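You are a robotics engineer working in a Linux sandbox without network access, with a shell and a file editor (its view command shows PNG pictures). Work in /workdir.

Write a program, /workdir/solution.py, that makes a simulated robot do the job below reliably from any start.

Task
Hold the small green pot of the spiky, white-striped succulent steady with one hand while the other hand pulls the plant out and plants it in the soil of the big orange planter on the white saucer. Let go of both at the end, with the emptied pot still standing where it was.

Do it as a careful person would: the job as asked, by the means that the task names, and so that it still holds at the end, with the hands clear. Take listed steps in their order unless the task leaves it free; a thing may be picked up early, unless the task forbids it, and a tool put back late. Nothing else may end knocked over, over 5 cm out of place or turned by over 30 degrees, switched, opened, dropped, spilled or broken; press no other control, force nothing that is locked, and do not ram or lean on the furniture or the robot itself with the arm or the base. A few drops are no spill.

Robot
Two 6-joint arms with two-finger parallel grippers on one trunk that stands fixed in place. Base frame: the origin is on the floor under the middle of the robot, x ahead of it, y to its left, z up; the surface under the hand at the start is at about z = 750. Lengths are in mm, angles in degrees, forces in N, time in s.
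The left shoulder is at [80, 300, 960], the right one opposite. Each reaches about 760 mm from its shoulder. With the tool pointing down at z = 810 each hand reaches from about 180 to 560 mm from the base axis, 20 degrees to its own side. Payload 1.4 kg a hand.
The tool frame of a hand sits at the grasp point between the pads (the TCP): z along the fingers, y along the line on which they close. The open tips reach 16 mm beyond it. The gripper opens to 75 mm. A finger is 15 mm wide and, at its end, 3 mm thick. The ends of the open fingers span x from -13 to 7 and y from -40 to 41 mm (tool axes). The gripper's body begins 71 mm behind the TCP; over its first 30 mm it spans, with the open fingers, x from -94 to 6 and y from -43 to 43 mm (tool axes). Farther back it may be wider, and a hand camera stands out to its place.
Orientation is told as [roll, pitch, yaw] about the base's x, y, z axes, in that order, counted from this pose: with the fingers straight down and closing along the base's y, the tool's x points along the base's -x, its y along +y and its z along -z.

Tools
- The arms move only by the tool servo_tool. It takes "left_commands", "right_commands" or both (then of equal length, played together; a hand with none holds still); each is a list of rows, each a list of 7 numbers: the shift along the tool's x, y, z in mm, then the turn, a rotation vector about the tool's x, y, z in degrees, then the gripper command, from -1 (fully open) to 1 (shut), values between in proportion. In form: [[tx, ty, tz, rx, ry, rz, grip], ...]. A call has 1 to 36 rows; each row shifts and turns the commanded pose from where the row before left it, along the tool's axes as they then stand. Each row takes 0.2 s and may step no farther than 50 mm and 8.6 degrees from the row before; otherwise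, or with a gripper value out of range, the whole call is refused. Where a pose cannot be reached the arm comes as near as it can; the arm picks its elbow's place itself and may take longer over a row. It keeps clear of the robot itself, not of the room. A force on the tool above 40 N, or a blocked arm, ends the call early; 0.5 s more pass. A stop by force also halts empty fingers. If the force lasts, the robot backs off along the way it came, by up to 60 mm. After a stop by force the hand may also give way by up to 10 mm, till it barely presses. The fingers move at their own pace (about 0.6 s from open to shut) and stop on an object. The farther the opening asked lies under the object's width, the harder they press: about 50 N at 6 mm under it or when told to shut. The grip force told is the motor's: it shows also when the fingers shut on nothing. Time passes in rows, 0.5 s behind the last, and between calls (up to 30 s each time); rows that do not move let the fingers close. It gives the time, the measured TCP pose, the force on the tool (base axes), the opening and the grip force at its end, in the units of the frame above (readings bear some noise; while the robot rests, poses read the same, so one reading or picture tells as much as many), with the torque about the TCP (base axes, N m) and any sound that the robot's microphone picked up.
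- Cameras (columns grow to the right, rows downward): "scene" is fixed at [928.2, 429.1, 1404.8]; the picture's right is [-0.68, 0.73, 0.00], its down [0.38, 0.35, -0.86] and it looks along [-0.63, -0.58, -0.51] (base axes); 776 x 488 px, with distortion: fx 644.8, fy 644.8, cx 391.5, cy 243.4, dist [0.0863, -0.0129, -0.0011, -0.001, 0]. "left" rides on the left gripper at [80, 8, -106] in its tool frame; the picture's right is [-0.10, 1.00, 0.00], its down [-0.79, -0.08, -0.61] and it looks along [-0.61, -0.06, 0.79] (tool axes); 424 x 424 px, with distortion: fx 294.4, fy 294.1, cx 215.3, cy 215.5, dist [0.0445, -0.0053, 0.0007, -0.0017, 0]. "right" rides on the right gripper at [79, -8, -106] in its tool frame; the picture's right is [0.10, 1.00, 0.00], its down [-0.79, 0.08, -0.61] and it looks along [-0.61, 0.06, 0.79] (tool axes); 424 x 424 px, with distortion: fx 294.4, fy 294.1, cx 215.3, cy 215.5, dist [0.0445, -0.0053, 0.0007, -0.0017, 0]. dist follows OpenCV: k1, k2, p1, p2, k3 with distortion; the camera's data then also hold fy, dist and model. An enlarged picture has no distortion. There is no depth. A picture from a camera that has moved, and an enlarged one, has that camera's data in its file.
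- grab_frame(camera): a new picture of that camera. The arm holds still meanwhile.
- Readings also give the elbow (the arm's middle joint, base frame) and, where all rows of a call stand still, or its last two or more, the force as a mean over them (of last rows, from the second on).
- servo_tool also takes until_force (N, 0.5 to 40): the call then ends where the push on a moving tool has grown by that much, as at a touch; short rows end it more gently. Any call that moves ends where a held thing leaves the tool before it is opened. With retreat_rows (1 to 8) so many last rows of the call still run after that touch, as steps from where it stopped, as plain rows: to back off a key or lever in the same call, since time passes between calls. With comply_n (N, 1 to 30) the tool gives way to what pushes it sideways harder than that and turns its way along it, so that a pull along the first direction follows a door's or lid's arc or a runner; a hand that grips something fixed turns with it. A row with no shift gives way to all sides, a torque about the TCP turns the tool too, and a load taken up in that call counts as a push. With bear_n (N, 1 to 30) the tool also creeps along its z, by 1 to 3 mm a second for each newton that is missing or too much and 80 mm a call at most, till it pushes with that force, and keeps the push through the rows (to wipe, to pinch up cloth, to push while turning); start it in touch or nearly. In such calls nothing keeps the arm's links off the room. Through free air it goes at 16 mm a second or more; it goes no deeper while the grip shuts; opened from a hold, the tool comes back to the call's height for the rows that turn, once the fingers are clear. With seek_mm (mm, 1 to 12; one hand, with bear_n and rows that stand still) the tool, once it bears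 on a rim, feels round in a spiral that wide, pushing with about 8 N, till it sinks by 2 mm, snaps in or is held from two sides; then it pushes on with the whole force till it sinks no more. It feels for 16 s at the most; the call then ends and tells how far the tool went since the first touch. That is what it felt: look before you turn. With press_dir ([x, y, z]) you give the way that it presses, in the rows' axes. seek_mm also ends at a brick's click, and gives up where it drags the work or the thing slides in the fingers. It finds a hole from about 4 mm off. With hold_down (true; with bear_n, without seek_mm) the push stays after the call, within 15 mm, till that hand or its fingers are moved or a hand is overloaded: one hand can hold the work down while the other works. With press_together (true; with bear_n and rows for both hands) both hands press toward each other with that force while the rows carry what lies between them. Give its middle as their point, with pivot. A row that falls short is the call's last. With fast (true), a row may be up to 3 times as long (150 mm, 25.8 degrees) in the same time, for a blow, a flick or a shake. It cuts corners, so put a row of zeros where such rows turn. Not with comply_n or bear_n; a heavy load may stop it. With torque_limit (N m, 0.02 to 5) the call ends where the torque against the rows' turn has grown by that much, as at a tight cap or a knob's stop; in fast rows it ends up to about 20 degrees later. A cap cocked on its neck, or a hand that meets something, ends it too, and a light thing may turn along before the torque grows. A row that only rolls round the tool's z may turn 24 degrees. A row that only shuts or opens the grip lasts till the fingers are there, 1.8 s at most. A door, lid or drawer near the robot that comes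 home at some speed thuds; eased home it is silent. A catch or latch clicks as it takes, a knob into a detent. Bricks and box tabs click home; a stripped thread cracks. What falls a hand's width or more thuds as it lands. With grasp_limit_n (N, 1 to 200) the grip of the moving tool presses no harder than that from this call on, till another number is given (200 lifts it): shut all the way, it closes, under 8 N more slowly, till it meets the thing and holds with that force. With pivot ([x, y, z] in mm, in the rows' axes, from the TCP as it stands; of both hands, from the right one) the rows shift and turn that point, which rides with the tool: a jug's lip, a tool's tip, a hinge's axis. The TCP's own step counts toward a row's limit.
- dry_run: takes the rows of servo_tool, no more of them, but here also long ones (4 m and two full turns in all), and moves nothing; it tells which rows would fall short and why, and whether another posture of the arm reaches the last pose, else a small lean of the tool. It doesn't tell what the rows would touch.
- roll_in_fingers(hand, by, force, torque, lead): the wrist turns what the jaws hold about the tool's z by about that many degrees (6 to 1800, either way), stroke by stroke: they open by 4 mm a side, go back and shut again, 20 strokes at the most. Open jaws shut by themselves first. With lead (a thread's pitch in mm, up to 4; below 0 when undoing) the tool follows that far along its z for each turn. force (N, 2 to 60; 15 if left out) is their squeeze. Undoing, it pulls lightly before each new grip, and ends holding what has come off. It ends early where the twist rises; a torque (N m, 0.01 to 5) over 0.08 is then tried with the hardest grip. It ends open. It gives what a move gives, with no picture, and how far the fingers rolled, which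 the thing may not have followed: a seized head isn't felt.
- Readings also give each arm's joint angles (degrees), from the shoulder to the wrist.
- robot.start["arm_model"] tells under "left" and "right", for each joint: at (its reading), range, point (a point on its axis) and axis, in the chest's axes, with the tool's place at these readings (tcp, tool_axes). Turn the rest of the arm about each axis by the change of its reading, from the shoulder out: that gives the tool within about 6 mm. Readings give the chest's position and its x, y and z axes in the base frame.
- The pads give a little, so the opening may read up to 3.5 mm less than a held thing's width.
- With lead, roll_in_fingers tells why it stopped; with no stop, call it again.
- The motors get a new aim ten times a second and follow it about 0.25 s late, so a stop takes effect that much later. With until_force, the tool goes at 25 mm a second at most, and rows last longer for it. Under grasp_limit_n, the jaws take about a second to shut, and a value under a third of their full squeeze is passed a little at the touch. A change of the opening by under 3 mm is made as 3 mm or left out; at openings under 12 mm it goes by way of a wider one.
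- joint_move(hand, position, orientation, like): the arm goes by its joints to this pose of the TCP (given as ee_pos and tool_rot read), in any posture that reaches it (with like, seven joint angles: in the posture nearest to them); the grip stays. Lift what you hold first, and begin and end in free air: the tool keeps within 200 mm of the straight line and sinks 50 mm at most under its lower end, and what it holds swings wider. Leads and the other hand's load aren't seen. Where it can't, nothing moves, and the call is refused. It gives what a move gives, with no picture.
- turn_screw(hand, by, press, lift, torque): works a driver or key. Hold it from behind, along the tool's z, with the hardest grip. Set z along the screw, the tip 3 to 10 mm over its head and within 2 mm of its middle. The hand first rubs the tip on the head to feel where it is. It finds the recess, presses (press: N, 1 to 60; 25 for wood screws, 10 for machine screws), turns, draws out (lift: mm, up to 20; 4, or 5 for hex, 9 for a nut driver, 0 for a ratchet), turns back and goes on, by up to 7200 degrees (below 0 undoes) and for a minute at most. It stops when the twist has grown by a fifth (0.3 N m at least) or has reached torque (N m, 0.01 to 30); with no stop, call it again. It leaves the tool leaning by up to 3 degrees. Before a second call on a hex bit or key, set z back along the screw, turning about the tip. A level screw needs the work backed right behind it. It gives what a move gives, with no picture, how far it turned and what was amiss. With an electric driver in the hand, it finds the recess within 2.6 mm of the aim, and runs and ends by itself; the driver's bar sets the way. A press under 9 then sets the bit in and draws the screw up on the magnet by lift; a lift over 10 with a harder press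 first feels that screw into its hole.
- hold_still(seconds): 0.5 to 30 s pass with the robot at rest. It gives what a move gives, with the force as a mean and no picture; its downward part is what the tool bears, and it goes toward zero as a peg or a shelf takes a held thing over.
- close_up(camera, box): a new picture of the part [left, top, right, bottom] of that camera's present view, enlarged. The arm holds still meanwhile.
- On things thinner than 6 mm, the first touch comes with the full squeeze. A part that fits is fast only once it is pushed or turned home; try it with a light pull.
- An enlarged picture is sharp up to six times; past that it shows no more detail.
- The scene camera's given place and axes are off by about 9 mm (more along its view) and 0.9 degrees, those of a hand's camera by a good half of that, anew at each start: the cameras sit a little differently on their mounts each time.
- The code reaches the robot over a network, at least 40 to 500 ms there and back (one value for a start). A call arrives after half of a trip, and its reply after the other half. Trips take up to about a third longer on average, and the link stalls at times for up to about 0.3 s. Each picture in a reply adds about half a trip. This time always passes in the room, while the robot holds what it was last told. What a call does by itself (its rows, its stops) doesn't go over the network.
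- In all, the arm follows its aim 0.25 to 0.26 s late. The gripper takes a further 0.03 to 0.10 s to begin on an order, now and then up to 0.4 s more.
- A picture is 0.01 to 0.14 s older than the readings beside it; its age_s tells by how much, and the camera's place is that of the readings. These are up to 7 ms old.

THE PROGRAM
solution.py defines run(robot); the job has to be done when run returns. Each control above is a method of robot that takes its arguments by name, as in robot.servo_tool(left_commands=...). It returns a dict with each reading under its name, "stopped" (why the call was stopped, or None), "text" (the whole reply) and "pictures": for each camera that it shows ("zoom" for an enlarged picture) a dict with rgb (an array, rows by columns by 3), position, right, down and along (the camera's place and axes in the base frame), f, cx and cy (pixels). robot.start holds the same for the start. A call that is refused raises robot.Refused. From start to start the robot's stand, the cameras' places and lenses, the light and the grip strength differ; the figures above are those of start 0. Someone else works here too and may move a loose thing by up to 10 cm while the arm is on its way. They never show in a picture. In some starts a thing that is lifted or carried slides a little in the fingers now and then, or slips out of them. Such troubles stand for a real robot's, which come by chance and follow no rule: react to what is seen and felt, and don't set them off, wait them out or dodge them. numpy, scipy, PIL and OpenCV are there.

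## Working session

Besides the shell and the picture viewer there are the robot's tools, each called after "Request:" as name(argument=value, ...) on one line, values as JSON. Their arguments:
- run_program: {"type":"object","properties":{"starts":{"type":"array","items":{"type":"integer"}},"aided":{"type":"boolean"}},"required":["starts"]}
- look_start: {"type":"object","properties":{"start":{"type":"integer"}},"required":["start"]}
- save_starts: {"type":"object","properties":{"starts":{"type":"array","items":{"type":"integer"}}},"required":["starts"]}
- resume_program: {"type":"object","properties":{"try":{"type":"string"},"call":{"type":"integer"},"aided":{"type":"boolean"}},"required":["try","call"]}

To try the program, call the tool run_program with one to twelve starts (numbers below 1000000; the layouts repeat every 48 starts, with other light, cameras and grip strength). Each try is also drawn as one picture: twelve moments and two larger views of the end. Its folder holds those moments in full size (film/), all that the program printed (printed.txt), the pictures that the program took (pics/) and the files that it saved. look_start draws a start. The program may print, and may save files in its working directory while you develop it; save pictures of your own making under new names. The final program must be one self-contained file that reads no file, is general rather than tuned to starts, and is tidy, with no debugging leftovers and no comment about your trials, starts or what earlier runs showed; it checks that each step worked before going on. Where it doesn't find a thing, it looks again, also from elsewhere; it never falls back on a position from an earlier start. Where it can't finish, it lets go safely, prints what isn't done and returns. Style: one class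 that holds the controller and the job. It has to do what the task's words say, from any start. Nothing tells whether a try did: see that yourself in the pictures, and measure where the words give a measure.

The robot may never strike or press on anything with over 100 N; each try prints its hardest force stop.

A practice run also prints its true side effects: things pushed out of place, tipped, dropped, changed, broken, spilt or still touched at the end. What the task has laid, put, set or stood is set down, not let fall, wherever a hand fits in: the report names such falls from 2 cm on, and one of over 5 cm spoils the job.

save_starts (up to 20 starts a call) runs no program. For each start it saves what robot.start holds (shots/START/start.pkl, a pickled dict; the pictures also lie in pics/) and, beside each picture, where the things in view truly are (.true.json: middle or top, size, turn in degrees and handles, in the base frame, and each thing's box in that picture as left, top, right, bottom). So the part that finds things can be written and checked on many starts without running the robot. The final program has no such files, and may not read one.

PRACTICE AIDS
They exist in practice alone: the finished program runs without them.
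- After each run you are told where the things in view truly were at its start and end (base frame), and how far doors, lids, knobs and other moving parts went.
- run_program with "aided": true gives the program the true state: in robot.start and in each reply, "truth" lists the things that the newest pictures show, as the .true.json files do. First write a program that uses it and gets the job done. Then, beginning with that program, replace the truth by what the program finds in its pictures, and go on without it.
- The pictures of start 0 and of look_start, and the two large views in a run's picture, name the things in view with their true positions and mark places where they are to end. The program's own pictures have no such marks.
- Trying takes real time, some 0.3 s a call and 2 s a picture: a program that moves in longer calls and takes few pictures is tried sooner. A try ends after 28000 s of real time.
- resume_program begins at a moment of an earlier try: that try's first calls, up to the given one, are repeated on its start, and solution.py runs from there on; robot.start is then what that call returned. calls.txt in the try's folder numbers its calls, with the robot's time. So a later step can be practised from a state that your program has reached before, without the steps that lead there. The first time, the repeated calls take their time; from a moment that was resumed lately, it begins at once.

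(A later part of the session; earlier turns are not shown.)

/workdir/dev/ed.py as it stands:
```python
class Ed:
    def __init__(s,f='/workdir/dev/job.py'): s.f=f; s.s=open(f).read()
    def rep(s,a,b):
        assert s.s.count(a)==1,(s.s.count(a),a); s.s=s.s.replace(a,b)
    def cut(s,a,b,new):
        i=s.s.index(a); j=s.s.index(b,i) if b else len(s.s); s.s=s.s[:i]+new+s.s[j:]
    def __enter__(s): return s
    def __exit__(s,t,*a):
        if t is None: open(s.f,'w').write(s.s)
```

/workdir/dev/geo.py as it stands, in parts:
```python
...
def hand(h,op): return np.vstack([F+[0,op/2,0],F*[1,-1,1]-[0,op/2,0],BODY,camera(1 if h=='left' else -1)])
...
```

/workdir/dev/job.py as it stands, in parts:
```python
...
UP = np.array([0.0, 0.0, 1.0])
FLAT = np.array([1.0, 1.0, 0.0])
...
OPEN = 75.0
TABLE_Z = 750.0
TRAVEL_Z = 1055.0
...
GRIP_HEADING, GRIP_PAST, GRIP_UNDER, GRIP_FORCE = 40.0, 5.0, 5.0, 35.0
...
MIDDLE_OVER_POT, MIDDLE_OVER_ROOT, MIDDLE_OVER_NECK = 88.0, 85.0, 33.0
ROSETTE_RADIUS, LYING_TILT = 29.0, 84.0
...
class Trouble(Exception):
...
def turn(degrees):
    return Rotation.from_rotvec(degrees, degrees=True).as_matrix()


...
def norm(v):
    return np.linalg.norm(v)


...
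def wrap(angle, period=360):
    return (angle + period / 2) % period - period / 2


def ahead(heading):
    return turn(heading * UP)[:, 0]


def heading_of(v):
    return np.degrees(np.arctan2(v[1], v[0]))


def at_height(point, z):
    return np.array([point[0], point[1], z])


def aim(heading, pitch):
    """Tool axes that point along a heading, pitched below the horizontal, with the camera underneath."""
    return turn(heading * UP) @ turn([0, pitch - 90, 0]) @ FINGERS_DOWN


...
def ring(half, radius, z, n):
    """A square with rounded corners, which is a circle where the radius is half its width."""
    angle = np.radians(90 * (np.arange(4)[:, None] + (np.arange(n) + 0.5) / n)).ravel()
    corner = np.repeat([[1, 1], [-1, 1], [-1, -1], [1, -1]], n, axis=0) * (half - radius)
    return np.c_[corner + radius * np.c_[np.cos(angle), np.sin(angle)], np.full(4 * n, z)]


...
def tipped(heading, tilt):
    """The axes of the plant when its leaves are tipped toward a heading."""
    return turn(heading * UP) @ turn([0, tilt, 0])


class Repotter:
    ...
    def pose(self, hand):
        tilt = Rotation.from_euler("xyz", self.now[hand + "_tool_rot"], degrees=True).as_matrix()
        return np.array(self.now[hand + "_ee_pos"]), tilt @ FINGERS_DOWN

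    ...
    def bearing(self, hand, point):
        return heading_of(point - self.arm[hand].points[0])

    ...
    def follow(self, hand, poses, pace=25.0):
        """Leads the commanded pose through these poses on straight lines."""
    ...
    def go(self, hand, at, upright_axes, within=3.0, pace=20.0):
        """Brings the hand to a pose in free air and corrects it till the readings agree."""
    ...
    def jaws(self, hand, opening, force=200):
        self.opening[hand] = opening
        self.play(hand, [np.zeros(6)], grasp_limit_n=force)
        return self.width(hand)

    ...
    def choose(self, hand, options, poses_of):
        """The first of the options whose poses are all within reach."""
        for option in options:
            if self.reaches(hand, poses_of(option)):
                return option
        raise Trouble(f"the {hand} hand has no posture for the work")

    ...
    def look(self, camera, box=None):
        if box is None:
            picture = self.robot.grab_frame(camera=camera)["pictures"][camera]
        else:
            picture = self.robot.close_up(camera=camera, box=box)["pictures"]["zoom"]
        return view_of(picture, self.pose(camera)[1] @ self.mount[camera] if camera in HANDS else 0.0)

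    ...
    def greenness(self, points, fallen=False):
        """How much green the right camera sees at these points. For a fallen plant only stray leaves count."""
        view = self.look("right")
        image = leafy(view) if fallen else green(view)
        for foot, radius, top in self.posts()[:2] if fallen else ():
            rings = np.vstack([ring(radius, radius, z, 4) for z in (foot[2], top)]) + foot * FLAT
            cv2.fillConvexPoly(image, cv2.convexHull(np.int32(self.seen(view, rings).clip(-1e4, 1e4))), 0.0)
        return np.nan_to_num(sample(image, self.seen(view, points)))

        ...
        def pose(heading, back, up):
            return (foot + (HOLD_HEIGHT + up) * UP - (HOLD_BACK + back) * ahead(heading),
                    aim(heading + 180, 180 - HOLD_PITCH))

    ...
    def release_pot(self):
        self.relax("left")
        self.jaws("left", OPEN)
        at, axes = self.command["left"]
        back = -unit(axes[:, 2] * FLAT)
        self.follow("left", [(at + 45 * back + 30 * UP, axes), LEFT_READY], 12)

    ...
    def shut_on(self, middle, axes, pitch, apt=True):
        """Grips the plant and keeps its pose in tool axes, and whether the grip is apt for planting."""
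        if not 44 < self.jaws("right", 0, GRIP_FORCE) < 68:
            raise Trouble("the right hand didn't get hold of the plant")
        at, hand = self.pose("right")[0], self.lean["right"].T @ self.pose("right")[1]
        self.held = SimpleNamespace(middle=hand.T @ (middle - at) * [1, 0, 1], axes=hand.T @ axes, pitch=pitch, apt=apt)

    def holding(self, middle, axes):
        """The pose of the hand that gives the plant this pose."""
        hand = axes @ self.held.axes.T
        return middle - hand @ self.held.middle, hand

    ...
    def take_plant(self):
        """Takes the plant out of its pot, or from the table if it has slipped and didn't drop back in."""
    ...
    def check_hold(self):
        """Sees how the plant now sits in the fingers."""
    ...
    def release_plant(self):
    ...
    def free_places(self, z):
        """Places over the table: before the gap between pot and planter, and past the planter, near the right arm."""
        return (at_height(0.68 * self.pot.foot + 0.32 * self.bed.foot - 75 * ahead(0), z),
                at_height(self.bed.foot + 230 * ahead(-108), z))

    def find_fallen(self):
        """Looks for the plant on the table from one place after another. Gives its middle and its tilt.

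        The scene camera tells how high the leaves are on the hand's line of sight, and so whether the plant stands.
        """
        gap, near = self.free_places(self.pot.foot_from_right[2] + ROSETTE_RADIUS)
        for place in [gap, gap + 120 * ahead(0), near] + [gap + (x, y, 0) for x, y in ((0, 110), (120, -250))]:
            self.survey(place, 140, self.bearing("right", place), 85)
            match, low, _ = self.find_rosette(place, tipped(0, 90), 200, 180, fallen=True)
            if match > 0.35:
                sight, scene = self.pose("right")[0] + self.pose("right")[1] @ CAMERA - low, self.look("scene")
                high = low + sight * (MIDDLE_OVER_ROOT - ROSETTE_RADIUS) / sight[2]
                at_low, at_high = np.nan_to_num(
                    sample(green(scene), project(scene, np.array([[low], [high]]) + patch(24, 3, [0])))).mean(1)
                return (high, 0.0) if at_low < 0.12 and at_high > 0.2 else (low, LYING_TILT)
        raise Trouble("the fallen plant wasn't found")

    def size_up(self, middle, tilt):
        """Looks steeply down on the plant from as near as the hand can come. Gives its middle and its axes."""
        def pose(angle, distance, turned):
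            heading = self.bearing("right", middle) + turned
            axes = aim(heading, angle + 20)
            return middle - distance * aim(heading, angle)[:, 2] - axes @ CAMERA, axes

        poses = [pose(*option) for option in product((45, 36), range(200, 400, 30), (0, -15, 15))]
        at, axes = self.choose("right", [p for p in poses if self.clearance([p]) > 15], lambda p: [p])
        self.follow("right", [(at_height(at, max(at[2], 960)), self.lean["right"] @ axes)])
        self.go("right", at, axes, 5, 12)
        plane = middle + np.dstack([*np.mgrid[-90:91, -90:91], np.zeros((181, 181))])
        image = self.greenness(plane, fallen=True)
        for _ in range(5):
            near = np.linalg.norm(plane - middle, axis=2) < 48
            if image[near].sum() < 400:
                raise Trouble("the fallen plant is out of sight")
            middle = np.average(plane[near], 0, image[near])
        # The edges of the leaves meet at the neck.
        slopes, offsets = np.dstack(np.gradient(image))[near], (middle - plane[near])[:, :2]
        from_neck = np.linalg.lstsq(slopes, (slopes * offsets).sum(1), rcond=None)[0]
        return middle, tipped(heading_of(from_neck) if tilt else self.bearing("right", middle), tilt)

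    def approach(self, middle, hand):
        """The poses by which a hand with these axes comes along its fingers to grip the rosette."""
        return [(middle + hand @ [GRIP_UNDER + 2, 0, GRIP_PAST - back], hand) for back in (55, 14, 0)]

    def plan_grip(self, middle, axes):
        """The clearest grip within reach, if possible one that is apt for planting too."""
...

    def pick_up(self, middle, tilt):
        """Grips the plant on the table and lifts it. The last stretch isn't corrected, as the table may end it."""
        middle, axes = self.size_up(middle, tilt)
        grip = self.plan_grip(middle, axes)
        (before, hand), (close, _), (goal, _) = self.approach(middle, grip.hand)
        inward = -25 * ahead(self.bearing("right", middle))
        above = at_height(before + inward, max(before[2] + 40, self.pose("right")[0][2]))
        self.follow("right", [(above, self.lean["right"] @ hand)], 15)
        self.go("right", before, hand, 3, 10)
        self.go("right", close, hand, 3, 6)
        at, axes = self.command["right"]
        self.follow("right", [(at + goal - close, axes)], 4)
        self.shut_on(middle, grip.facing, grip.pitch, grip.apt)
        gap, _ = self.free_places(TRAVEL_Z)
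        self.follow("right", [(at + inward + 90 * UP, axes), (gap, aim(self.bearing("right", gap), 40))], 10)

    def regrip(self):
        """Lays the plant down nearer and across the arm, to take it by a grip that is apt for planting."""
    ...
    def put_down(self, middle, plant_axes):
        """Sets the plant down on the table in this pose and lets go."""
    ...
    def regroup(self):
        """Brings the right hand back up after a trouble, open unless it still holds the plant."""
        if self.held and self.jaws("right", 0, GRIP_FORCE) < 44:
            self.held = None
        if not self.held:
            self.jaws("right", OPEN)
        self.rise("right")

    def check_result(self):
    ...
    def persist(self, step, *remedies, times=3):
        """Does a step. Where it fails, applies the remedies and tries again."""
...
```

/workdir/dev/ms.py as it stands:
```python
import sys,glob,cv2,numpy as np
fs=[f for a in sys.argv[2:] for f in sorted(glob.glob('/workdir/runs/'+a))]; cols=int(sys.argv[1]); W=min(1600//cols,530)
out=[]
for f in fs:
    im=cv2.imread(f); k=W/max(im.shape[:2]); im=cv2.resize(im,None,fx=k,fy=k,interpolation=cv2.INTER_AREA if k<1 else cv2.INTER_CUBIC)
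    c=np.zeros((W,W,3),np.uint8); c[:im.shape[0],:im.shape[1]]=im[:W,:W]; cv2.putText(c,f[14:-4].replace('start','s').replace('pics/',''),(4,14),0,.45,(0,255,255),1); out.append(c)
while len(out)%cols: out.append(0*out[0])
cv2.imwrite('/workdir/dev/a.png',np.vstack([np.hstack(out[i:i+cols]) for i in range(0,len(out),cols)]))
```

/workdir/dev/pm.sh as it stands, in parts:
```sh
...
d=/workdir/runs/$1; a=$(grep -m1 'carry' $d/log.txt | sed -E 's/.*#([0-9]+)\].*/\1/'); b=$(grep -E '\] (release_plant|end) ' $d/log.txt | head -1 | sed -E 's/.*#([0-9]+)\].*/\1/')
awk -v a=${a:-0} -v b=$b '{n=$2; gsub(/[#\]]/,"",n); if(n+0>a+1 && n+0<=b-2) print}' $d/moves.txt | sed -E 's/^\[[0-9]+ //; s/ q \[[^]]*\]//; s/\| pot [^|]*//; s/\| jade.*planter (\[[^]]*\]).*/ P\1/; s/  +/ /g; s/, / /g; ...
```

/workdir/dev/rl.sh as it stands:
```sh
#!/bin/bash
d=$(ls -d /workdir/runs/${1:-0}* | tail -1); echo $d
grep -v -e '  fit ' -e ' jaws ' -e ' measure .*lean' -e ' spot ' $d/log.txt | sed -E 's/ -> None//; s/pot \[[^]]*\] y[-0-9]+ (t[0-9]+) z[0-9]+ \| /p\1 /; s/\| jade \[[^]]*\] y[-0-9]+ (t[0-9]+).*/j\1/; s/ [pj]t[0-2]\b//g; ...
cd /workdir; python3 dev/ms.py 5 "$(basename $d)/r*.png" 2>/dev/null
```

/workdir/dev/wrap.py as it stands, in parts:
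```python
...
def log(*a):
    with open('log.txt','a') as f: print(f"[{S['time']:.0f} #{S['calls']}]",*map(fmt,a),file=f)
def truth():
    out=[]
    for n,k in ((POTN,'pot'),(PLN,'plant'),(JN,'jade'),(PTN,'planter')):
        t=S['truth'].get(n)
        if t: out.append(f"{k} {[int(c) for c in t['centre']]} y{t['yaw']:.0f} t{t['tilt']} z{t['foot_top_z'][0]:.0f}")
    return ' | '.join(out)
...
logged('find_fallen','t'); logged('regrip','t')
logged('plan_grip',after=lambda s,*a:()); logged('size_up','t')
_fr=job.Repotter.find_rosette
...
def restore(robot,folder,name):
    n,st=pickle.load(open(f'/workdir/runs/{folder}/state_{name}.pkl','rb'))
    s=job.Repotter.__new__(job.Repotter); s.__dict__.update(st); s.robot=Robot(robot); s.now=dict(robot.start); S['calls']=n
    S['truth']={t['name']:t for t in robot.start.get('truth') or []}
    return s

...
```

```bash
cd /workdir; cat > /tmp/e.py <<'E'
import sys,re; sys.path.insert(0,'/workdir/dev')
from ed import Ed
with Ed() as e:
    e.rep('''    def size_up(self, middle, tilt):''','''    def on_leaves(self, middle, axes):
        """Draws a guess of the rosette's middle onto the leaves in the xy plane of these axes.

        Gives that middle and its heading from the neck, where the edges of the leaves meet.
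        """
        grid, spot = np.dstack(np.mgrid[-90:91, -90:91]), np.zeros(2)
        image = self.greenness(middle + grid @ axes[:, :2].T, fallen=True)
        for _ in range(5):
            near = np.linalg.norm(grid - spot, axis=2) < 48
            if image[near].sum() < 400:
                raise Trouble("the fallen plant is out of sight")
            spot = np.average(grid[near], 0, image[near])
        slopes = np.dstack(np.gradient(image))[near]
        from_neck = np.linalg.lstsq(slopes, (slopes * (spot - grid[near])).sum(1), rcond=None)[0]
        return middle + axes[:, :2] @ spot, heading_of(from_neck)

    def size_up(self, middle, tilt):''')
    e.cut("        plane = middle + np.dstack([*np.mgrid[-90:91","    def approach(self",'''        middle, heading = self.on_leaves(middle, np.eye(3))
        return middle, tipped(heading if tilt else self.bearing("right", middle), tilt)

''')
    e.cut("        (before, hand), (close, _), (goal, _) = self.approach(middle, grip.hand)","        self.go(\"right\", close, hand, 3, 6)",'''        before, hand = self.approach(middle, grip.hand)[0]
        inward = -25 * ahead(self.bearing("right", middle))
        above = at_height(before + inward, max(before[2] + 40, self.pose("right")[0][2]))
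        self.follow("right", [(above, self.lean["right"] @ hand)], 15)
        self.go("right", before, hand, 3, 10)
        with suppress(Trouble):
            middle = middle + hand[:, 1] * np.clip((self.on_leaves(middle, hand)[0] - middle) @ hand[:, 1], -20, 20)
        (before, _), (close, _), (goal, _) = self.approach(middle, hand)
        self.go("right", before, hand, 2, 10)
''')
    e.rep('''        self.put_down(middle, self.choose("right", ways, lambda axes: [self.holding(middle, axes)]))
        self.pick_up(middle, LYING_TILT)
''','''        way = self.choose("right", ways, lambda axes: [self.holding(middle, axes)])
        self.pick_up(self.put_down(middle, way), LYING_TILT)
''')
    e.rep('''in this pose and lets go."""''','''in this pose and lets go. Gives where its middle came to rest."""''')
    e.rep('''        self.follow("right", [(at - 32 * UP, axes)], 5)
        self.held = None
''','''        self.follow("right", [(at - 32 * UP, axes)], 5)
        middle, self.held = self.pose("right")[0] + hand @ self.held.middle, None
''')
    e.rep('''        self.follow("right", [(at_height(at, 1000), aim(0, 50))], 15)
''','''        self.follow("right", [(at_height(at, 1000), aim(0, 50))], 15)
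        return middle
''')
E
python3 /tmp/e.py; sed -i "s/logged('plan_grip',after/logged('on_leaves'); logged('plan_grip',after/" dev/wrap.py; awk 'length>120{print FILENAME": "FNR": "length}' dev/job.py
```

```text
(no output)
```

Request:
resume_program(try="086_start3011", call=77, aided=true)

```text
start 3011: the program ran to its end; ended at 263 s after 66 calls; force stops 0; side effects: pot spare is still touched; picture: runs/088_start3011/film.png
truly, at the start (base frame, mm): zebra haworthia nursery pot middle [610.0, 100.0, 779.0], turned -90.0 degrees; zebra haworthia middle [610.0, 98.0, 806.0], turned -90.0 degrees; jade crassula middle [572.0, -101.0, 841.0], turned -90.0 degrees; terracotta-coloured planter middle [615.0, -149.0, 815.0], turned -90.0 degrees; white saucer middle [610.0, -150.0, 761.0], turned -90.0 degrees; metal scoop middle [795.0, 300.0, 771.0], turned 82.0 degrees
truly, at the end (base frame, mm): zebra haworthia nursery pot middle [616.0, 98.0, 780.0], turned -86.0 degrees; zebra haworthia middle [558.0, -337.0, 774.0], turned -173.0 degrees; jade crassula middle [572.0, -101.0, 841.0], turned -90.0 degrees; terracotta-coloured planter middle [615.0, -149.0, 815.0], turned -90.0 degrees; white saucer middle [610.0, -150.0, 761.0], turned -90.0 degrees; metal scoop middle [795.0, 300.0, 771.0], turned 82.0 degrees; potting mix tub middle [875.0, 85.0, 785.0], turned -90.0 degrees; spoon middle [872.0, 300.0, 759.0], turned -84.0 degrees; gravel cup middle [965.0, 230.0, 793.0], turned -90.0 degrees
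truly, parts that move: plant mister trigger turns from 0 (shut) to 20 (open) degrees: -0 at the start, -0 to -0 on the way, -0 at the end
{'folder': '086_start3011', 'state': 77, 'times': 2}
Trying again: the move was stopped in row 12 (right hand): the held thing left the tool.
TROUBLE the fallen plant is out of sight
```

```bash
cd /workdir; dev/rl.sh 088
```

```text
/workdir/runs/088_start3011
[136 #86] rosette 5 0.87 [-0. 29. -69.] -180
[136 #87] find_fallen -> ([471.7 49.9 759.6] 84.00) plant [494 71 771] y-89 t86 z737
[145 #91] on_leaves -> ([478.3 66.4 759.6] 171.46) 
[145 #91] size_up -> ([478.3 66.4 759.6] h171) plant [494 71 771] y-89 t86 z737
[145 #91] plan_grip -> grip p35 apt=False z[0.48 -0.07 -0.87] y[0.15 0.99 -0.0] 
[153 #95] on_leaves -> ([482.9 56.9 762.8] -14.40) 
[163 #101] shut_on 56.70 35 [-4.6 -0. 3.4] R[-147.3 1.1 103.1] plant [495 74 771] y-91 t86 z737
[172 #103] pick_up 56.70 35 [-4.6 -0. 3.4] R[-147.3 1.1 103.1] plant [547 49 1079] y-52 t110 z1028
[202 #112] put_down -> [554.5 -369.7 768.6] 74.90 plant [559 -390 774] y-165 t82 z737
[208 #116] on_leaves -> ([557.1 -358.9 768.6] 79.27) 
[208 #116] size_up -> ([557.1 -358.9 768.6] h79) plant [559 -390 774] y-165 t82 z737
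[208 #116] plan_grip -> grip p25 apt=True z[0.17 -0.37 -0.91] y[-0.94 0.21 -0.26] 
[215 #119] on_leaves -> ([553.8 -366.4 771. ] 159.96) 
[225 #125] shut_on 49.30 25 [-9. 0. -0.6] R[-0. -0.1 0.4] plant [565 -393 775] y-165 t83 z736
[231 #127] STOPPED stopped in row 12 (right hand): the held thing left the tool; the commanded pose is now the measured one
[231 #127] pick_up RAISED Trouble('the move was stopped in row 12 (right hand): the held thing left the tool') plant [558 -337 774] y-173 t82 z737
[231 #127] regrip RAISED Trouble('the move was stopped in row 12 (right hand): the held thing left the tool') plant [558 -337 774] y-173 t82 z737
[236 #130] regroup 74.90 plant [558 -337 774] y-173 t82 z737
[254 #139] rosette 14 0.43 [0. 51. 121.] -123
[254 #140] find_fallen -> ([661.7 71.9 758.6] 84.00) plant [558 -337 774] y-173 t82 z737
[263 #143] on_leaves RAISED Trouble('the fallen plant is out of sight') plant [558 -337 774] y-173 t82 z737
[263 #143] size_up RAISED Trouble('the fallen plant is out of sight') plant [558 -337 774] y-173 t82 z737
[263 #143] pick_up RAISED Trouble('the fallen plant is out of sight') plant [558 -337 774] y-173 t82 z737
[263 #143] end plant [558 -337 774] y-173 t82 z737
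```

View /workdir/dev/a.png

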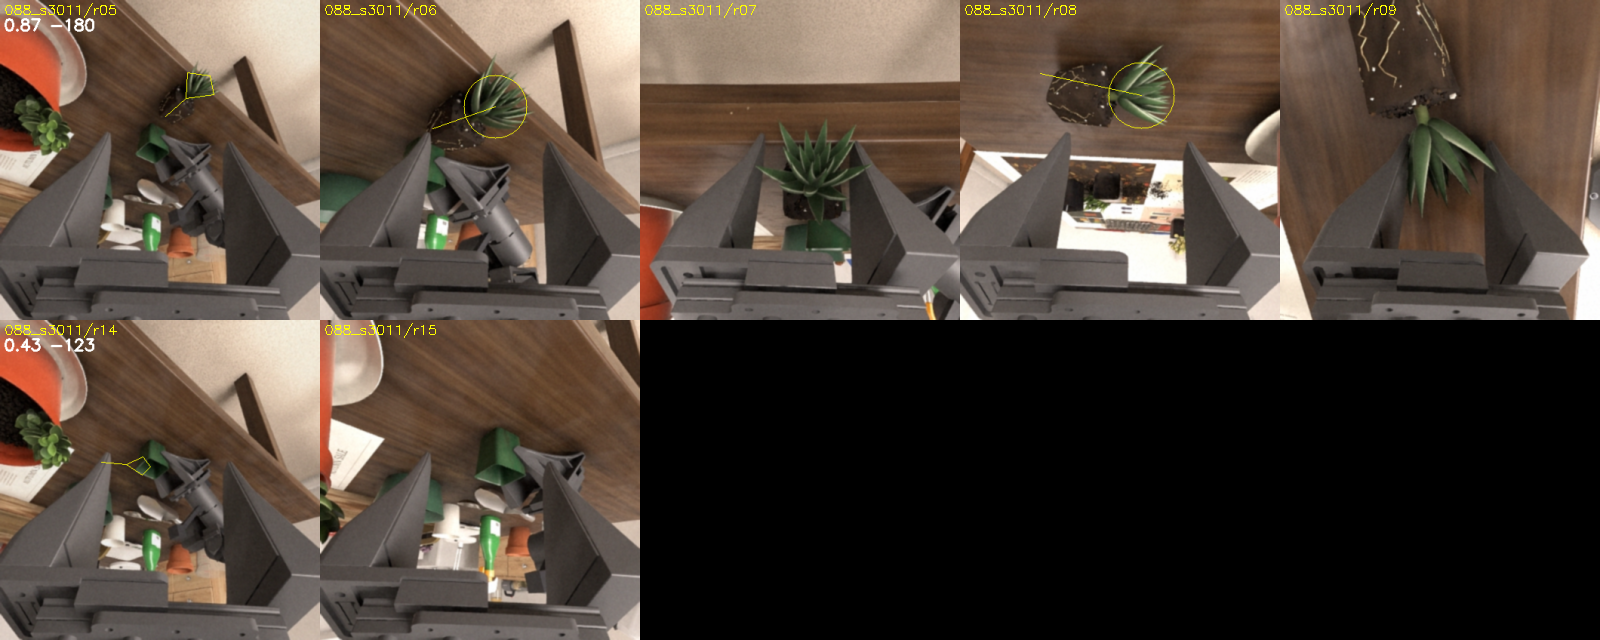

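```bash
cd /workdir; awk '{n=$2; gsub(/[#\]]/,"",n); if(n+0>=105 && n+0<=127) print}' runs/088_start3011/moves.txt | sed -E 's/^\[[0-9]+ //; s/\| pot [^|]*//; s/\| jade.*//; s/  +/ /g; s/, / /g; s/\[ /[/g; s/ \]/]/g; s/\| plant//'; echo; awk '{n=$2; gsub(/[#\]]/,"",n); if(n+0>=125 && n+0<=142) print}' runs/085_start2004/moves.txt | sed -E 's/^\[[0-9]+ //; s/\| pot [^|]*//; s/\| jade.*//; s/  +/ /g; s/, / /g; s/\[ /[/g; s/ \]/]/g; s/\| plant//'; python3 - <<'E'
import cv2,numpy as np,glob
a=[cv2.imread(p) for p in ('/workdir/runs/088_start3011/r09.png','/workdir/runs/085_start2004/r16.png',glob.glob('/workdir/runs/086_start3003/r*.png')[0])]
cv2.imwrite('/workdir/dev/a.png',np.hstack(a))
E
```

```text
#105] r 22 p [551.7 -362.3 831.] c-p [0.8 -1.2 -0.7] rot [-0.1 0.2 -0.2] F [-10.2 -0.5 -1.] q [-2.2 58.3 0. 51.7 69.3 119.2 84.2] w 54.2  [557 -387 837] y-165 t84 z798 
#106] r 6 p [554.3 -362.3 784.1] c-p [-1.8 -1.2 -3.8] rot [-0.1 0.5 -0.3] F [0.9 -0.4 1.9] q [-2.2 61.5 0. 56.3 61.2 119.2 84.2] w 54.2  [561 -387 790] y-166 t84 z752 
#107] r 2 p [552.8 -363. 779.3] c-p [-0.5 -1.6 -1.9] rot [-0.3 0.3 -0.3] F [4. -0.1 -0.7] q [-2.3 62.1 0. 56.3 61.1 119.2 84.2] w 53.9  [559 -388 785] y-166 t84 z746 
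#108] r 8 p [554.2 -364. 769.3] c-p [-1.9 -0.6 -23.9] rot [-0.2 0.7 -0.5] F [1. 1.7 9.3] q [-2.4 62.9 0. 57.1 59.1 119.2 84.] w 53.9  [561 -389 775] y-165 t83 z736 
#109] r 6 p [555. -364. 769.8] c-p [-0.8 0. -0.5] rot [-0. 0.1 -0.1] F [0.5 0.1 2.3] q [-2.4 62.9 0. 56.9 59.1 119.3 83.8] w 53.9  [561 -389 775] y-165 t83 z736 
#110] r 1 p [555. -364. 769.7] c-p [-0.8 0. -0.4] rot [-0. 0.1 -0.1] F [1.7 0.2 0.6] q [-2.4 62.9 0. 56.9 59. 119.3 83.8] w 74.9  [559 -390 774] y-165 t82 z737 
#111] r 9 p [549.2 -364. 817.1] c-p [3.1 -0.6 10.3] rot [-0.3 -0.7 -0.3] F [1.5 0.2 -1.9] q [-2.4 59.9 0. 51.8 68.8 119.3 84.1] w 74.9  [559 -390 774] y-165 t82 z737 
#112] r 19 p [552. -363.4 991.1] c-p [0.3 -1.2 8.9] rot [0.1 -0.4 0.1] F [-5.3 2.5 -3.8] q [-8.5 23.5 0. 79.6 37.5 84.7 -6.6] w 74.9  [559 -390 774] y-165 t82 z737 
#113] r 7 p [529.1 -368.6 961.9] c-p [1.5 2.3 -1.9] rot [-0.2 1. -0.2] F [-5.7 1. -2.4] q [-8.1 34.2 0. 64.6 58. 90.3 -0.5] w 74.9  [559 -390 774] y-165 t82 z737 
#114] r 11 p [531.3 -367.8 853.4] c-p [-0.7 1.5 -5.6] rot [-0.2 1.3 -0.1] F [-1.3 0. 1.5] q [-8. 37.5 0. 84.3 34.7 90.4 -0.3] w 74.9  [559 -390 774] y-165 t82 z737 
#115] r 2 p [528.8 -367. 844.8] c-p [1.9 1.7 -1.3] rot [-0.2 0.7 -0.2] F [-4.9 0.3 0.5] q [-7.8 38.7 0. 83.9 35.2 90.8 -0.3] w 74.9  [559 -390 774] y-165 t82 z737 
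#117] r 16 p [520.7 -346.2 852.8] c-p [1.1 2.2 3.7] rot [-0.6 0. 0.5] F [3.9 0.8 -0.9] q [6.8 46. 0. 75.7 53.6 112.1 -69.3] w 74.9  [559 -390 774] y-165 t82 z737 
#118] r 6 p [544.4 -345.3 818.8] c-p [2.3 -1.7 -2.3] rot [-0.6 0.1 0.1] F [-8. -0.8 0.4] q [6.6 54.2 0. 68.8 52. 112.1 -70.] w 74.9  [559 -390 774] y-165 t82 z737 
#120] r 2 p [545.5 -345.5 818.8] c-p [0.2 -1.2 -2.6] rot [-0.5 0.4 0.1] F [-4.8 -0.2 1.1] q [6.6 54.1 0. 68.8 51.7 112.2 -70.] w 74.9  [559 -390 774] y-165 t82 z737 
#121] r 2 p [545.6 -346.8 817.2] c-p [0. -0.8 -2.9] rot [-0.5 0.5 0.1] F [-0.5 1.1 -0.2] q [6.6 54.5 0. 68.7 51.6 112.6 -70.1] w 74.9  [559 -390 774] y-165 t82 z737 
#122] r 8 p [553.3 -360.7 782.6] c-p [-0.7 -1.1 -3.9] rot [0.1 0.5 0.1] F [-2.5 0.3 1.4] q [4.9 59.1 0. 68.4 46.4 112.7 -72.] w 74.9  [559 -390 774] y-165 t82 z737 
#123] r 2 p [554.6 -361.9 780.9] c-p [-2.1 -0.7 -5.1] rot [0.1 1.1 0.1] F [-1.2 1. 1.7] q [4.8 59.3 0. 68.4 45.8 112.7 -72.1] w 74.9  [559 -390 774] y-165 t82 z737 
#124] r 5 p [555.4 -365. 774.9] c-p [-0.5 -2.8 -11.9] rot [0.3 1. 0.] F [-4.5 1.8 4.2] q [4.4 60.1 0. 68.3 45.1 112.7 -72.5] w 74.9  [559 -390 774] y-165 t82 z737 
#125] r 1 p [556. -367.6 771.3] c-p [-1.1 -0.2 -8.3] rot [0.3 0.7 0.1] F [0.6 1.9 2.2] q [4.1 60.9 0. 67.6 45.2 112.7 -72.7] w 49.3  [565 -393 775] y-165 t83 z736 
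#127] r 56 p [526.8 -362.7 858.9] c-p [0. 0. 0.] rot [0. 0. 0.] F [0.6 -0.8 -0.3] q [4.9 46.9 0. 72.9 55.3 112.4 -72.1] w 0.0  [558 -337 774] y-173 t82 z737 

#125] r 2 p [444.5 -365.8 799.1] c-p [-0.3 -1.8 -2.2] rot [-0.4 0.3 0.6] F [-1.5 0.2 -0.3] q [-16.5 42.2 0. 89.7 55.7 59.6 -89.5] w 56.5  [454 -401 796] y93 t76 z752 
#126] r 8 p [445.5 -366.5 774.2] c-p [-1.3 -1.1 -9.3] rot [-0.4 0.3 0.5] F [-1.5 0.6 2.4] q [-16.6 45.1 0. 90.8 51.6 59.6 -89.6] w 56.4  [456 -401 774] y103 t80 z734 
#127] r 3 p [446.4 -366.3 774.] c-p [-0.9 -0.2 0.2] rot [0.1 0.4 -0.] F [2.8 -1.9 0.5] q [-16.5 45. 0. 91.1 51.1 59.6 -89.5] w 56.4  [458 -401 774] y101 t81 z734 
#128] r 1 p [445.6 -366.1 774.] c-p [-0.1 -0.4 0.2] rot [0. 0.3 0.1] F [-0.2 0.4 0.4] q [-16.5 45. 0. 91.1 51.2 59.6 -89.5] w 75.0  [458 -401 774] y97 t81 z734 
#129] r 11 p [440.7 -364.9 840.7] c-p [3.5 -2.7 6.2] rot [-0.5 -0.9 0.4] F [-3.1 1.1 -3.3] q [-16.4 38.7 0. 85.7 64.6 59.8 -89.6] w 75.0  [457 -401 774] y99 t81 z734 
#130] r 15 p [442. -366.6 996.5] c-p [2.2 -1. 3.5] rot [-0.5 -0.7 -0.2] F [4.6 -3.2 1.8] q [-12.4 0. 0. 106.8 34.7 81.8 -9.5] w 75.0  [457 -401 774] y99 t81 z734 
#131] r 4 p [419.4 -359.4 961.7] c-p [3.4 -0.5 -1.7] rot [-0.3 0.5 -0.1] F [-6.9 1.1 -3.2] q [-9.7 4.2 0. 106.1 41.6 89.3 -0.1] w 75.0  [457 -401 774] y99 t81 z734 
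#132] r 9 p [422.5 -358.7 871.7] c-p [0.3 -1.2 -4.9] rot [-0.2 0.6 -0.1] F [0. -0.6 2.5] q [-9.5 10.6 0. 120.3 21. 89.4 0.1] w 75.0  [457 -401 774] y99 t81 z734 
#133] r 2 p [422.9 -359.1 867.8] c-p [-0.2 -1.6 -4.7] rot [-0.3 0.9 -0.1] F [-0.6 -0.3 2.2] q [-9.5 11.1 0. 120.7 20.2 89.4 0.] w 75.0  [457 -401 774] y99 t81 z734 
#135] r 17 p [429.1 -363.7 879.4] c-p [0.8 -1.3 -2.2] rot [-0.4 0.6 0.5] F [-2.1 -0.9 -0.2] q [4. 31.6 0. 92.4 59.9 107.7 -68.] w 75.0  [457 -401 774] y99 t81 z734 
#136] r 6 p [452.6 -365. 840.3] c-p [1.8 -5. -3.1] rot [-0.4 0.1 0.1] F [-5.2 1.1 -0.4] q [3.7 39.9 0. 88.2 55.9 107.8 -68.9] w 75.0  [457 -401 774] y99 t81 z734 
#137] r 2 p [455.6 -368.6 840.1] c-p [-1.2 -4.8 -5.2] rot [-0.7 0.7 0.1] F [0.9 0.4 0.6] q [3.1 39.9 0. 88.3 55.1 107.8 -69.5] w 75.0  [457 -401 774] y99 t81 z734 
#138] r 2 p [455. -370.5 836.9] c-p [-0.8 -4.1 -4.2] rot [-0.5 0.8 0.2] F [-2.5 -0.1 1.8] q [3. 40.4 0. 88.3 54.9 108.2 -69.5] w 75.0  [457 -401 774] y99 t81 z734 
#139] r 7 p [452.3 -380.7 805.7] c-p [-1.6 -2.1 -7.3] rot [-0.1 0.8 0.2] F [0.4 0.8 1.8] q [1.6 42.7 0. 92.2 47.8 108.2 -70.9] w 75.0  [457 -401 774] y99 t81 z734 
#140] r 2 p [451.2 -381.4 799.4] c-p [-0.9 -3.1 -6.4] rot [-0.1 0.8 -0.] F [1.6 1. 0.5] q [1.5 43.4 0. 92.7 47. 108.3 -71.3] w 75.0  [457 -401 774] y99 t81 z734 
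#141] r 5 p [452. -385. 786.4] c-p [-2.9 -3.9 -6.7] rot [-0.2 0.9 0.] F [-0.5 0.6 1.5] q [1. 45. 0. 93.2 44.7 108.3 -71.8] w 75.0  [458 -401 774] y99 t81 z734 
#142] r 1 p [451. -385.1 785.6] c-p [-1.9 -3.8 -5.9] rot [-0.1 0.8 0.1] F [-2.4 0.3 1.6] q [1. 45. 0. 93.4 44.5 108.3 -71.9] w 58.2  [454 -413 774] y88 t81 z734 
```

View /workdir/dev/a.png

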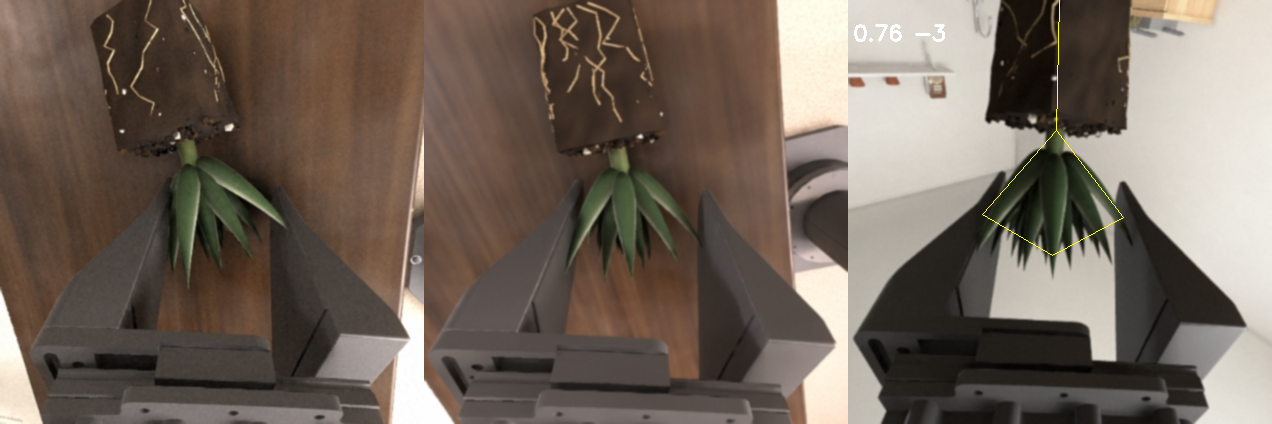

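```bash
cd /workdir; cat > /tmp/e.py <<'E'
import sys,re; sys.path.insert(0,'/workdir/dev')
from ed import Ed
with Ed() as e:
    e.rep("ring(radius, radius, z, 4) for z in (foot[2], top)]) + foot * FLAT","ring(radius + 8, radius + 8, z, 4) for z in (foot[2], top)]) + foot * FLAT")
    e.rep("Gives its middle and its tilt.\n","Gives its middle and its axes.\n")
    e.rep('''                return (high, 0.0) if at_low < 0.12 and at_high > 0.2 else (low, LYING_TILT)
''','''                stands = at_low < 0.12 and at_high > 0.2
                with suppress(Trouble):
                    return self.size_up(high, 0.0) if stands else self.size_up(low, LYING_TILT)
''')
    e.cut("    def pick_up(self, middle, tilt):","        gap, _ = self.free_places(TRAVEL_Z)",'''    def pick_up(self, middle, plant_axes):
        """Grips the plant on the table and lifts it. The last stretch isn't corrected, as the table may end it."""
        grip = self.plan_grip(middle, plant_axes)
        before, hand = self.approach(middle, grip.hand)[0]
        inward, askew = -25 * ahead(self.bearing("right", middle)), np.eye(3)
        above = at_height(before + inward, max(before[2] + 40, self.pose("right")[0][2]))
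        self.follow("right", [(above, self.lean["right"] @ hand)], 15)
        self.go("right", before, hand, 3, 10)
        with suppress(Trouble):
            sighted, heading = self.on_leaves(middle, hand)
            middle = middle + hand[:, 1] * np.clip((sighted - middle) @ hand[:, 1], -20, 20)
            askew = turn(hand[:, 2] * np.clip(wrap(heading - heading_of(hand.T @ plant_axes[:, 2])), -22, 22))
        (before, hand), (close, _), (goal, _) = self.approach(middle, askew @ hand)
        self.go("right", before, hand, 2, 10)
        self.go("right", close, hand, 3, 6)
        at, axes = self.command["right"]
        self.follow("right", [(at + goal - close, axes)], 4)
        self.shut_on(middle, askew @ grip.facing, grip.pitch, grip.apt)
''')
    e.rep("self.pick_up(self.put_down(middle, way), LYING_TILT)","self.pick_up(*self.size_up(self.put_down(middle, way), LYING_TILT))")
E
python3 /tmp/e.py; awk 'length>120{print FILENAME": "FNR": "length}' dev/job.py; echo "dict(folder='086_start3011',state=77,times=3)" > dev/params.txt
```

```text
(no output)
```

Request:
resume_program(try="086_start3011", call=77, aided=true)

```text
start 3011: the program ran to its end; ended at 242 s after 56 calls; force stops 0; side effects: pot spare is still touched; haworthia is still touched; picture: runs/089_start3011/film.png
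truly, at the start (base frame, mm): zebra haworthia nursery pot middle [610.0, 100.0, 779.0], turned -90.0 degrees; zebra haworthia middle [610.0, 98.0, 806.0], turned -90.0 degrees; jade crassula middle [572.0, -101.0, 841.0], turned -90.0 degrees; terracotta-coloured planter middle [615.0, -149.0, 815.0], turned -90.0 degrees; white saucer middle [610.0, -150.0, 761.0], turned -90.0 degrees; metal scoop middle [795.0, 300.0, 771.0], turned 82.0 degrees
truly, at the end (base frame, mm): zebra haworthia nursery pot middle [615.0, 97.0, 779.0], turned -87.0 degrees; zebra haworthia middle [528.0, 18.0, 1033.0], turned 141.0 degrees; jade crassula middle [572.0, -101.0, 841.0], turned -90.0 degrees; metal scoop middle [795.0, 300.0, 771.0], turned 82.0 degrees; potting mix tub middle [875.0, 85.0, 785.0], turned -90.0 degrees; terracotta-coloured planter middle [615.0, -149.0, 815.0], turned -90.0 degrees; white saucer middle [610.0, -150.0, 761.0], turned -90.0 degrees; spoon middle [872.0, 300.0, 759.0], turned -84.0 degrees; gravel cup middle [965.0, 230.0, 793.0], turned -90.0 degrees
truly, parts that move: plant mister trigger turns from 0 (shut) to 20 (open) degrees: -0 at the start, -0 to -0 on the way, -0 at the end
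{'folder': '086_start3011', 'state': 77, 'times': 3}
DONE
```

```bash
cd /workdir; dev/rl.sh 089
```

```text
/workdir/runs/089_start3011
[135 #86] rosette 5 0.87 [-0. 28. -70.] -180
[144 #91] on_leaves -> ([477.9 65.7 758.9] 172.06) 
[144 #91] size_up -> ([477.9 65.7 758.9] h172) plant [494 71 771] y-89 t86 z737
[144 #91] find_fallen -> ([477.9 65.7 758.9] h172) plant [494 71 771] y-89 t86 z737
[144 #91] plan_grip -> grip p35 apt=False z[0.48 -0.07 -0.87] y[0.14 0.99 -0.0] 
[152 #96] on_leaves -> ([482.3 57. 762. ] -11.85) 
[163 #103] shut_on 57.40 35 [-4.1 -0. 4.3] R[-147. 0.4 102.8] plant [493 69 772] y-91 t87 z737
[172 #105] pick_up 57.40 35 [-4.1 -0. 4.3] R[-147. 0.4 102.8] plant [551 40 1076] y-59 t111 z1026
[203 #114] put_down -> [552.9 -368.6 770.3] 74.90 plant [543 -388 774] y173 t82 z737
[209 #118] on_leaves -> ([546.5 -356.4 770.3] 67.08) 
[209 #118] size_up -> ([546.5 -356.4 770.3] h67) plant [543 -388 774] y173 t82 z737
[209 #118] plan_grip -> grip p25 apt=True z[0.09 -0.39 -0.91] y[-0.88 0.4 -0.26] 
[217 #122] on_leaves -> ([549.1 -364.3 773.9] 168.48) 
[225 #127] shut_on 57.70 25 [-7.2 0. -1.3] R[-0.1 0.2 0.6] plant [545 -389 774] y172 t82 z737
[239 #130] pick_up 57.00 25 [-7.2 0. -1.3] R[-0.1 0.2 0.6] plant [528 18 1032] y141 t7 z975
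[239 #130] regrip plant [528 18 1032] y141 t7 z975
[242 #133] rosette 10 0.73 [0. 2. -1.] -6
[242 #133] check_hold 57.00 25 [-6.2 0. -0.9] R[-1.1 0.2 0.6] plant [528 18 1033] y141 t7 z976
[242 #133] end plant [528 18 1033] y141 t7 z976
```

View /workdir/dev/a.png

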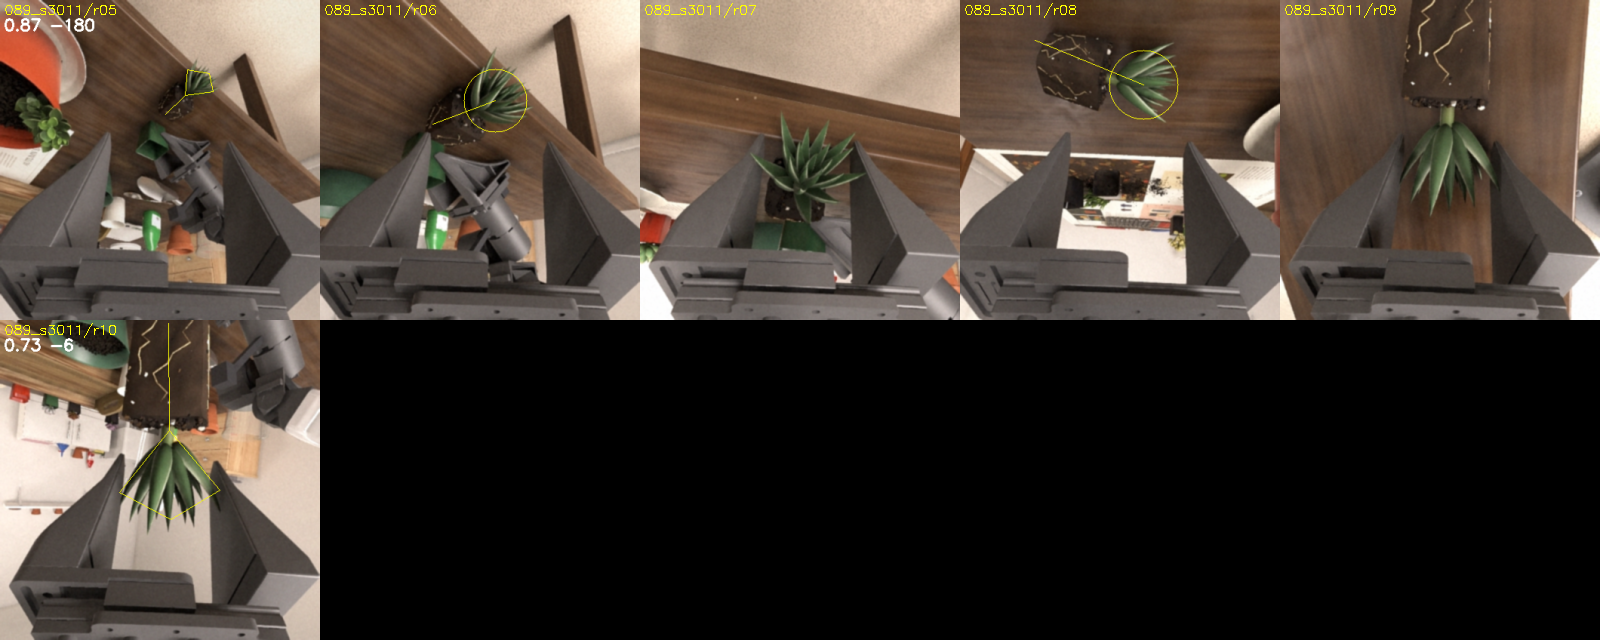

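```bash
cd /workdir; cat dev/exp20.py; ls runs/071_start2004 runs/072_start2006 | head -40; cat runs/071_start2004/printed.txt | cut -c1-200 | head
```

```text
import wrap as W,job,numpy as np,cv2,pickle,glob
from job import *
def run(robot):
    st=robot.start
    model=pickle.load(open(sorted(glob.glob('/workdir/shots/*/start.pkl'))[0],'rb'))
    r=W.Robot(robot); r.start=dict(st,arm_model=model['arm_model']); r.start.setdefault('chest position',model['chest position'])
    s=Repotter(r); s.opening={'left':0,'right':0}
    def tr(x):
        t={t['name']:t for t in x.get('truth') or []}.get('zebra haworthia'); return t and (t['centre'],t['tilt'],t['yaw'])
    at,axes=s.pose('right')
    s.command['right']=(at+20*UP,axes); at=at+20*UP; aside=ahead(-90)
    P=eval(open('/workdir/dev/params.txt').read()); print(P)
    if 'under' in P: print(s.jaws('right',s.width('right')-P['under'],P.get('force',35)),s.now['right_grip_force'])
    level=axes@turn([0,P.get('level',0),0])
    try:
        s.follow("right", [(at + 40 * aside + 10 * UP, axes),(at + 55 * aside + 50 * UP, level),(at_height(at + 70 * aside, TRAVEL_Z-0), level)], 12)
        s.follow("right", [(at_height(at + 250 * aside, TRAVEL_Z), level)], 12)
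    except Trouble as t: print(t)
    print(s.now['time'],s.pose('right')[0],s.pose('right')[1][:,2].round(2).tolist(),s.width('right'),s.now['right_grip_force'],tr(s.now))
    print(tr(robot.grab_frame(camera='scene')))
runs/071_start2004:
calls.txt
film
film.png
log.txt
moves.txt
pics
printed.txt
solution.py
z1.png
z2.png
z3.png
z4.png

runs/072_start2006:
calls.txt
film
film.png
log.txt
moves.txt
pics
printed.txt
solution.py
z1.png
z2.png
z3.png
z4.png
{'time': 90.4, 'right_ee_pos': [515.3, 114.7, 914.3], 'right_tool_rot': [-4.3, -66.9, 44.3], 'right_force': [1.0, 0.4, -2.4], 'right_ft_torque': [0.04, -0.1, 0.02], 'right_gripper_width': 56.2, 'right
z1.png ([501.0, 89.0, 863.0], 18, -92.0, [801.0, 926.0])
z2.png ([501.0, 89.0, 863.0], 18, -92.0, [801.0, 926.0])
the move was stopped in row 14 (right hand): the held thing left the tool
95.3 [ 512.4   55.5 1017.6] 26.3 ([636.0, -42.0, 776.0], 84, 156.0, [739.0, 813.0])
z3.png ([636.0, -42.0, 776.0], 84, 156.0, [739.0, 813.0])
z4.png ([636.0, -42.0, 776.0], 84, 156.0, [739.0, 813.0])
```

```bash
cd /workdir; cat > dev/exp22.py <<'E'
import wrap as W,job,numpy as np
from job import *
def run(robot):
    P=eval(open('/workdir/dev/params.txt').read())
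    s=W.restore(robot,P['folder'],P['state']); print(P)
    if s.held: s.held.apt=True
    def upto():
        if not s.held: s.take_plant()
        if not s.held.apt: s.regrip()
        s.check_hold()
    for case in P.get('cases',[None]):
      try:
        if case=='stand':
            s.put_down(s.free_places(TABLE_Z + MIDDLE_OVER_ROOT)[0], tipped(GRIP_HEADING, 0)); s.regroup()
        elif case:
            x,y,z,h,p=case
            s.follow('right',[(at_height(s.command['right'][0],TRAVEL_Z),aim(h,p)),(s.pot.foot*FLAT+[x,y,z],aim(h,p))],12)
            s.held=None; s.jaws('right',OPEN); s.regroup()
        s.look('scene'); W.log('dropped',W.truth())
        s.persist(s.transplant if P.get('full') else upto,s.regroup,times=P.get('times',3))
        if P.get('full'): s.release_plant(); s.release_pot(); s.check_result()
        print('DONE')
      except Trouble as t: print('TROUBLE',t); break
    W.log('end',W.truth())
E
grep check_hold runs/086_start3003/log.txt runs/086_start3002/log.txt runs/086_start3010/log.txt | cut -c1-70; echo "dict(folder='086_start3003',state='check_hold',times=3,cases=['stand',(0,-65,1000,40,0),(0,-60,960,40,0)])" > dev/params.txt
```

```text
runs/086_start3003/log.txt:[131 #79] check_hold -> None 55.90 25 [-0.4
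runs/086_start3002/log.txt:[129 #75] check_hold -> None 55.30 25 [-0.6
runs/086_start3010/log.txt:[120 #71] check_hold -> None 56.60 25 [-3.9
```

Request:
resume_program(try="086_start3003", call=79, aided=true)

```text
start 3003: the program ran to its end; ended at 282 s after 66 calls; force stops 0; side effects: pot spare is still touched; picture: runs/090_start3003/film.png
truly, at the start (base frame, mm): zebra haworthia nursery pot middle [610.0, 100.0, 779.0], turned -90.0 degrees; zebra haworthia middle [610.0, 98.0, 806.0], turned -90.0 degrees; jade crassula middle [572.0, -101.0, 841.0], turned -90.0 degrees; terracotta-coloured planter middle [615.0, -149.0, 815.0], turned -90.0 degrees; white saucer middle [610.0, -150.0, 761.0], turned -90.0 degrees; metal scoop middle [795.0, 300.0, 771.0], turned 82.0 degrees
truly, at the end (base frame, mm): zebra haworthia nursery pot middle [612.0, 100.0, 780.0], turned -88.0 degrees; zebra haworthia middle [564.0, 20.0, 803.0], turned -87.0 degrees; jade crassula middle [572.0, -101.0, 841.0], turned -90.0 degrees; terracotta-coloured planter middle [615.0, -149.0, 815.0], turned -90.0 degrees; metal scoop middle [795.0, 300.0, 771.0], turned 82.0 degrees; potting mix tub middle [875.0, 85.0, 785.0], turned -90.0 degrees; white saucer middle [610.0, -150.0, 761.0], turned -90.0 degrees; spoon middle [872.0, 300.0, 759.0], turned -84.0 degrees; gravel cup middle [965.0, 230.0, 793.0], turned -90.0 degrees; green echeveria middle [905.0, -181.0, 801.0], turned -89.0 degrees; green echeveria nursery pot middle [909.0, -179.0, 779.0], turned -89.0 degrees
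truly, parts that move: plant mister trigger turns from 0 (shut) to 20 (open) degrees: -0 at the start, -0 to -0 on the way, -0 at the end
{'folder': '086_start3003', 'state': 'check_hold', 'times': 3, 'cases': ['stand', (0, -65, 1000, 40, 0), (0, -60, 960, 40, 0)]}
Trying again: the right hand is held back.
Trying again: the right hand has no posture for the work.
TROUBLE the right hand has no posture for the work
```

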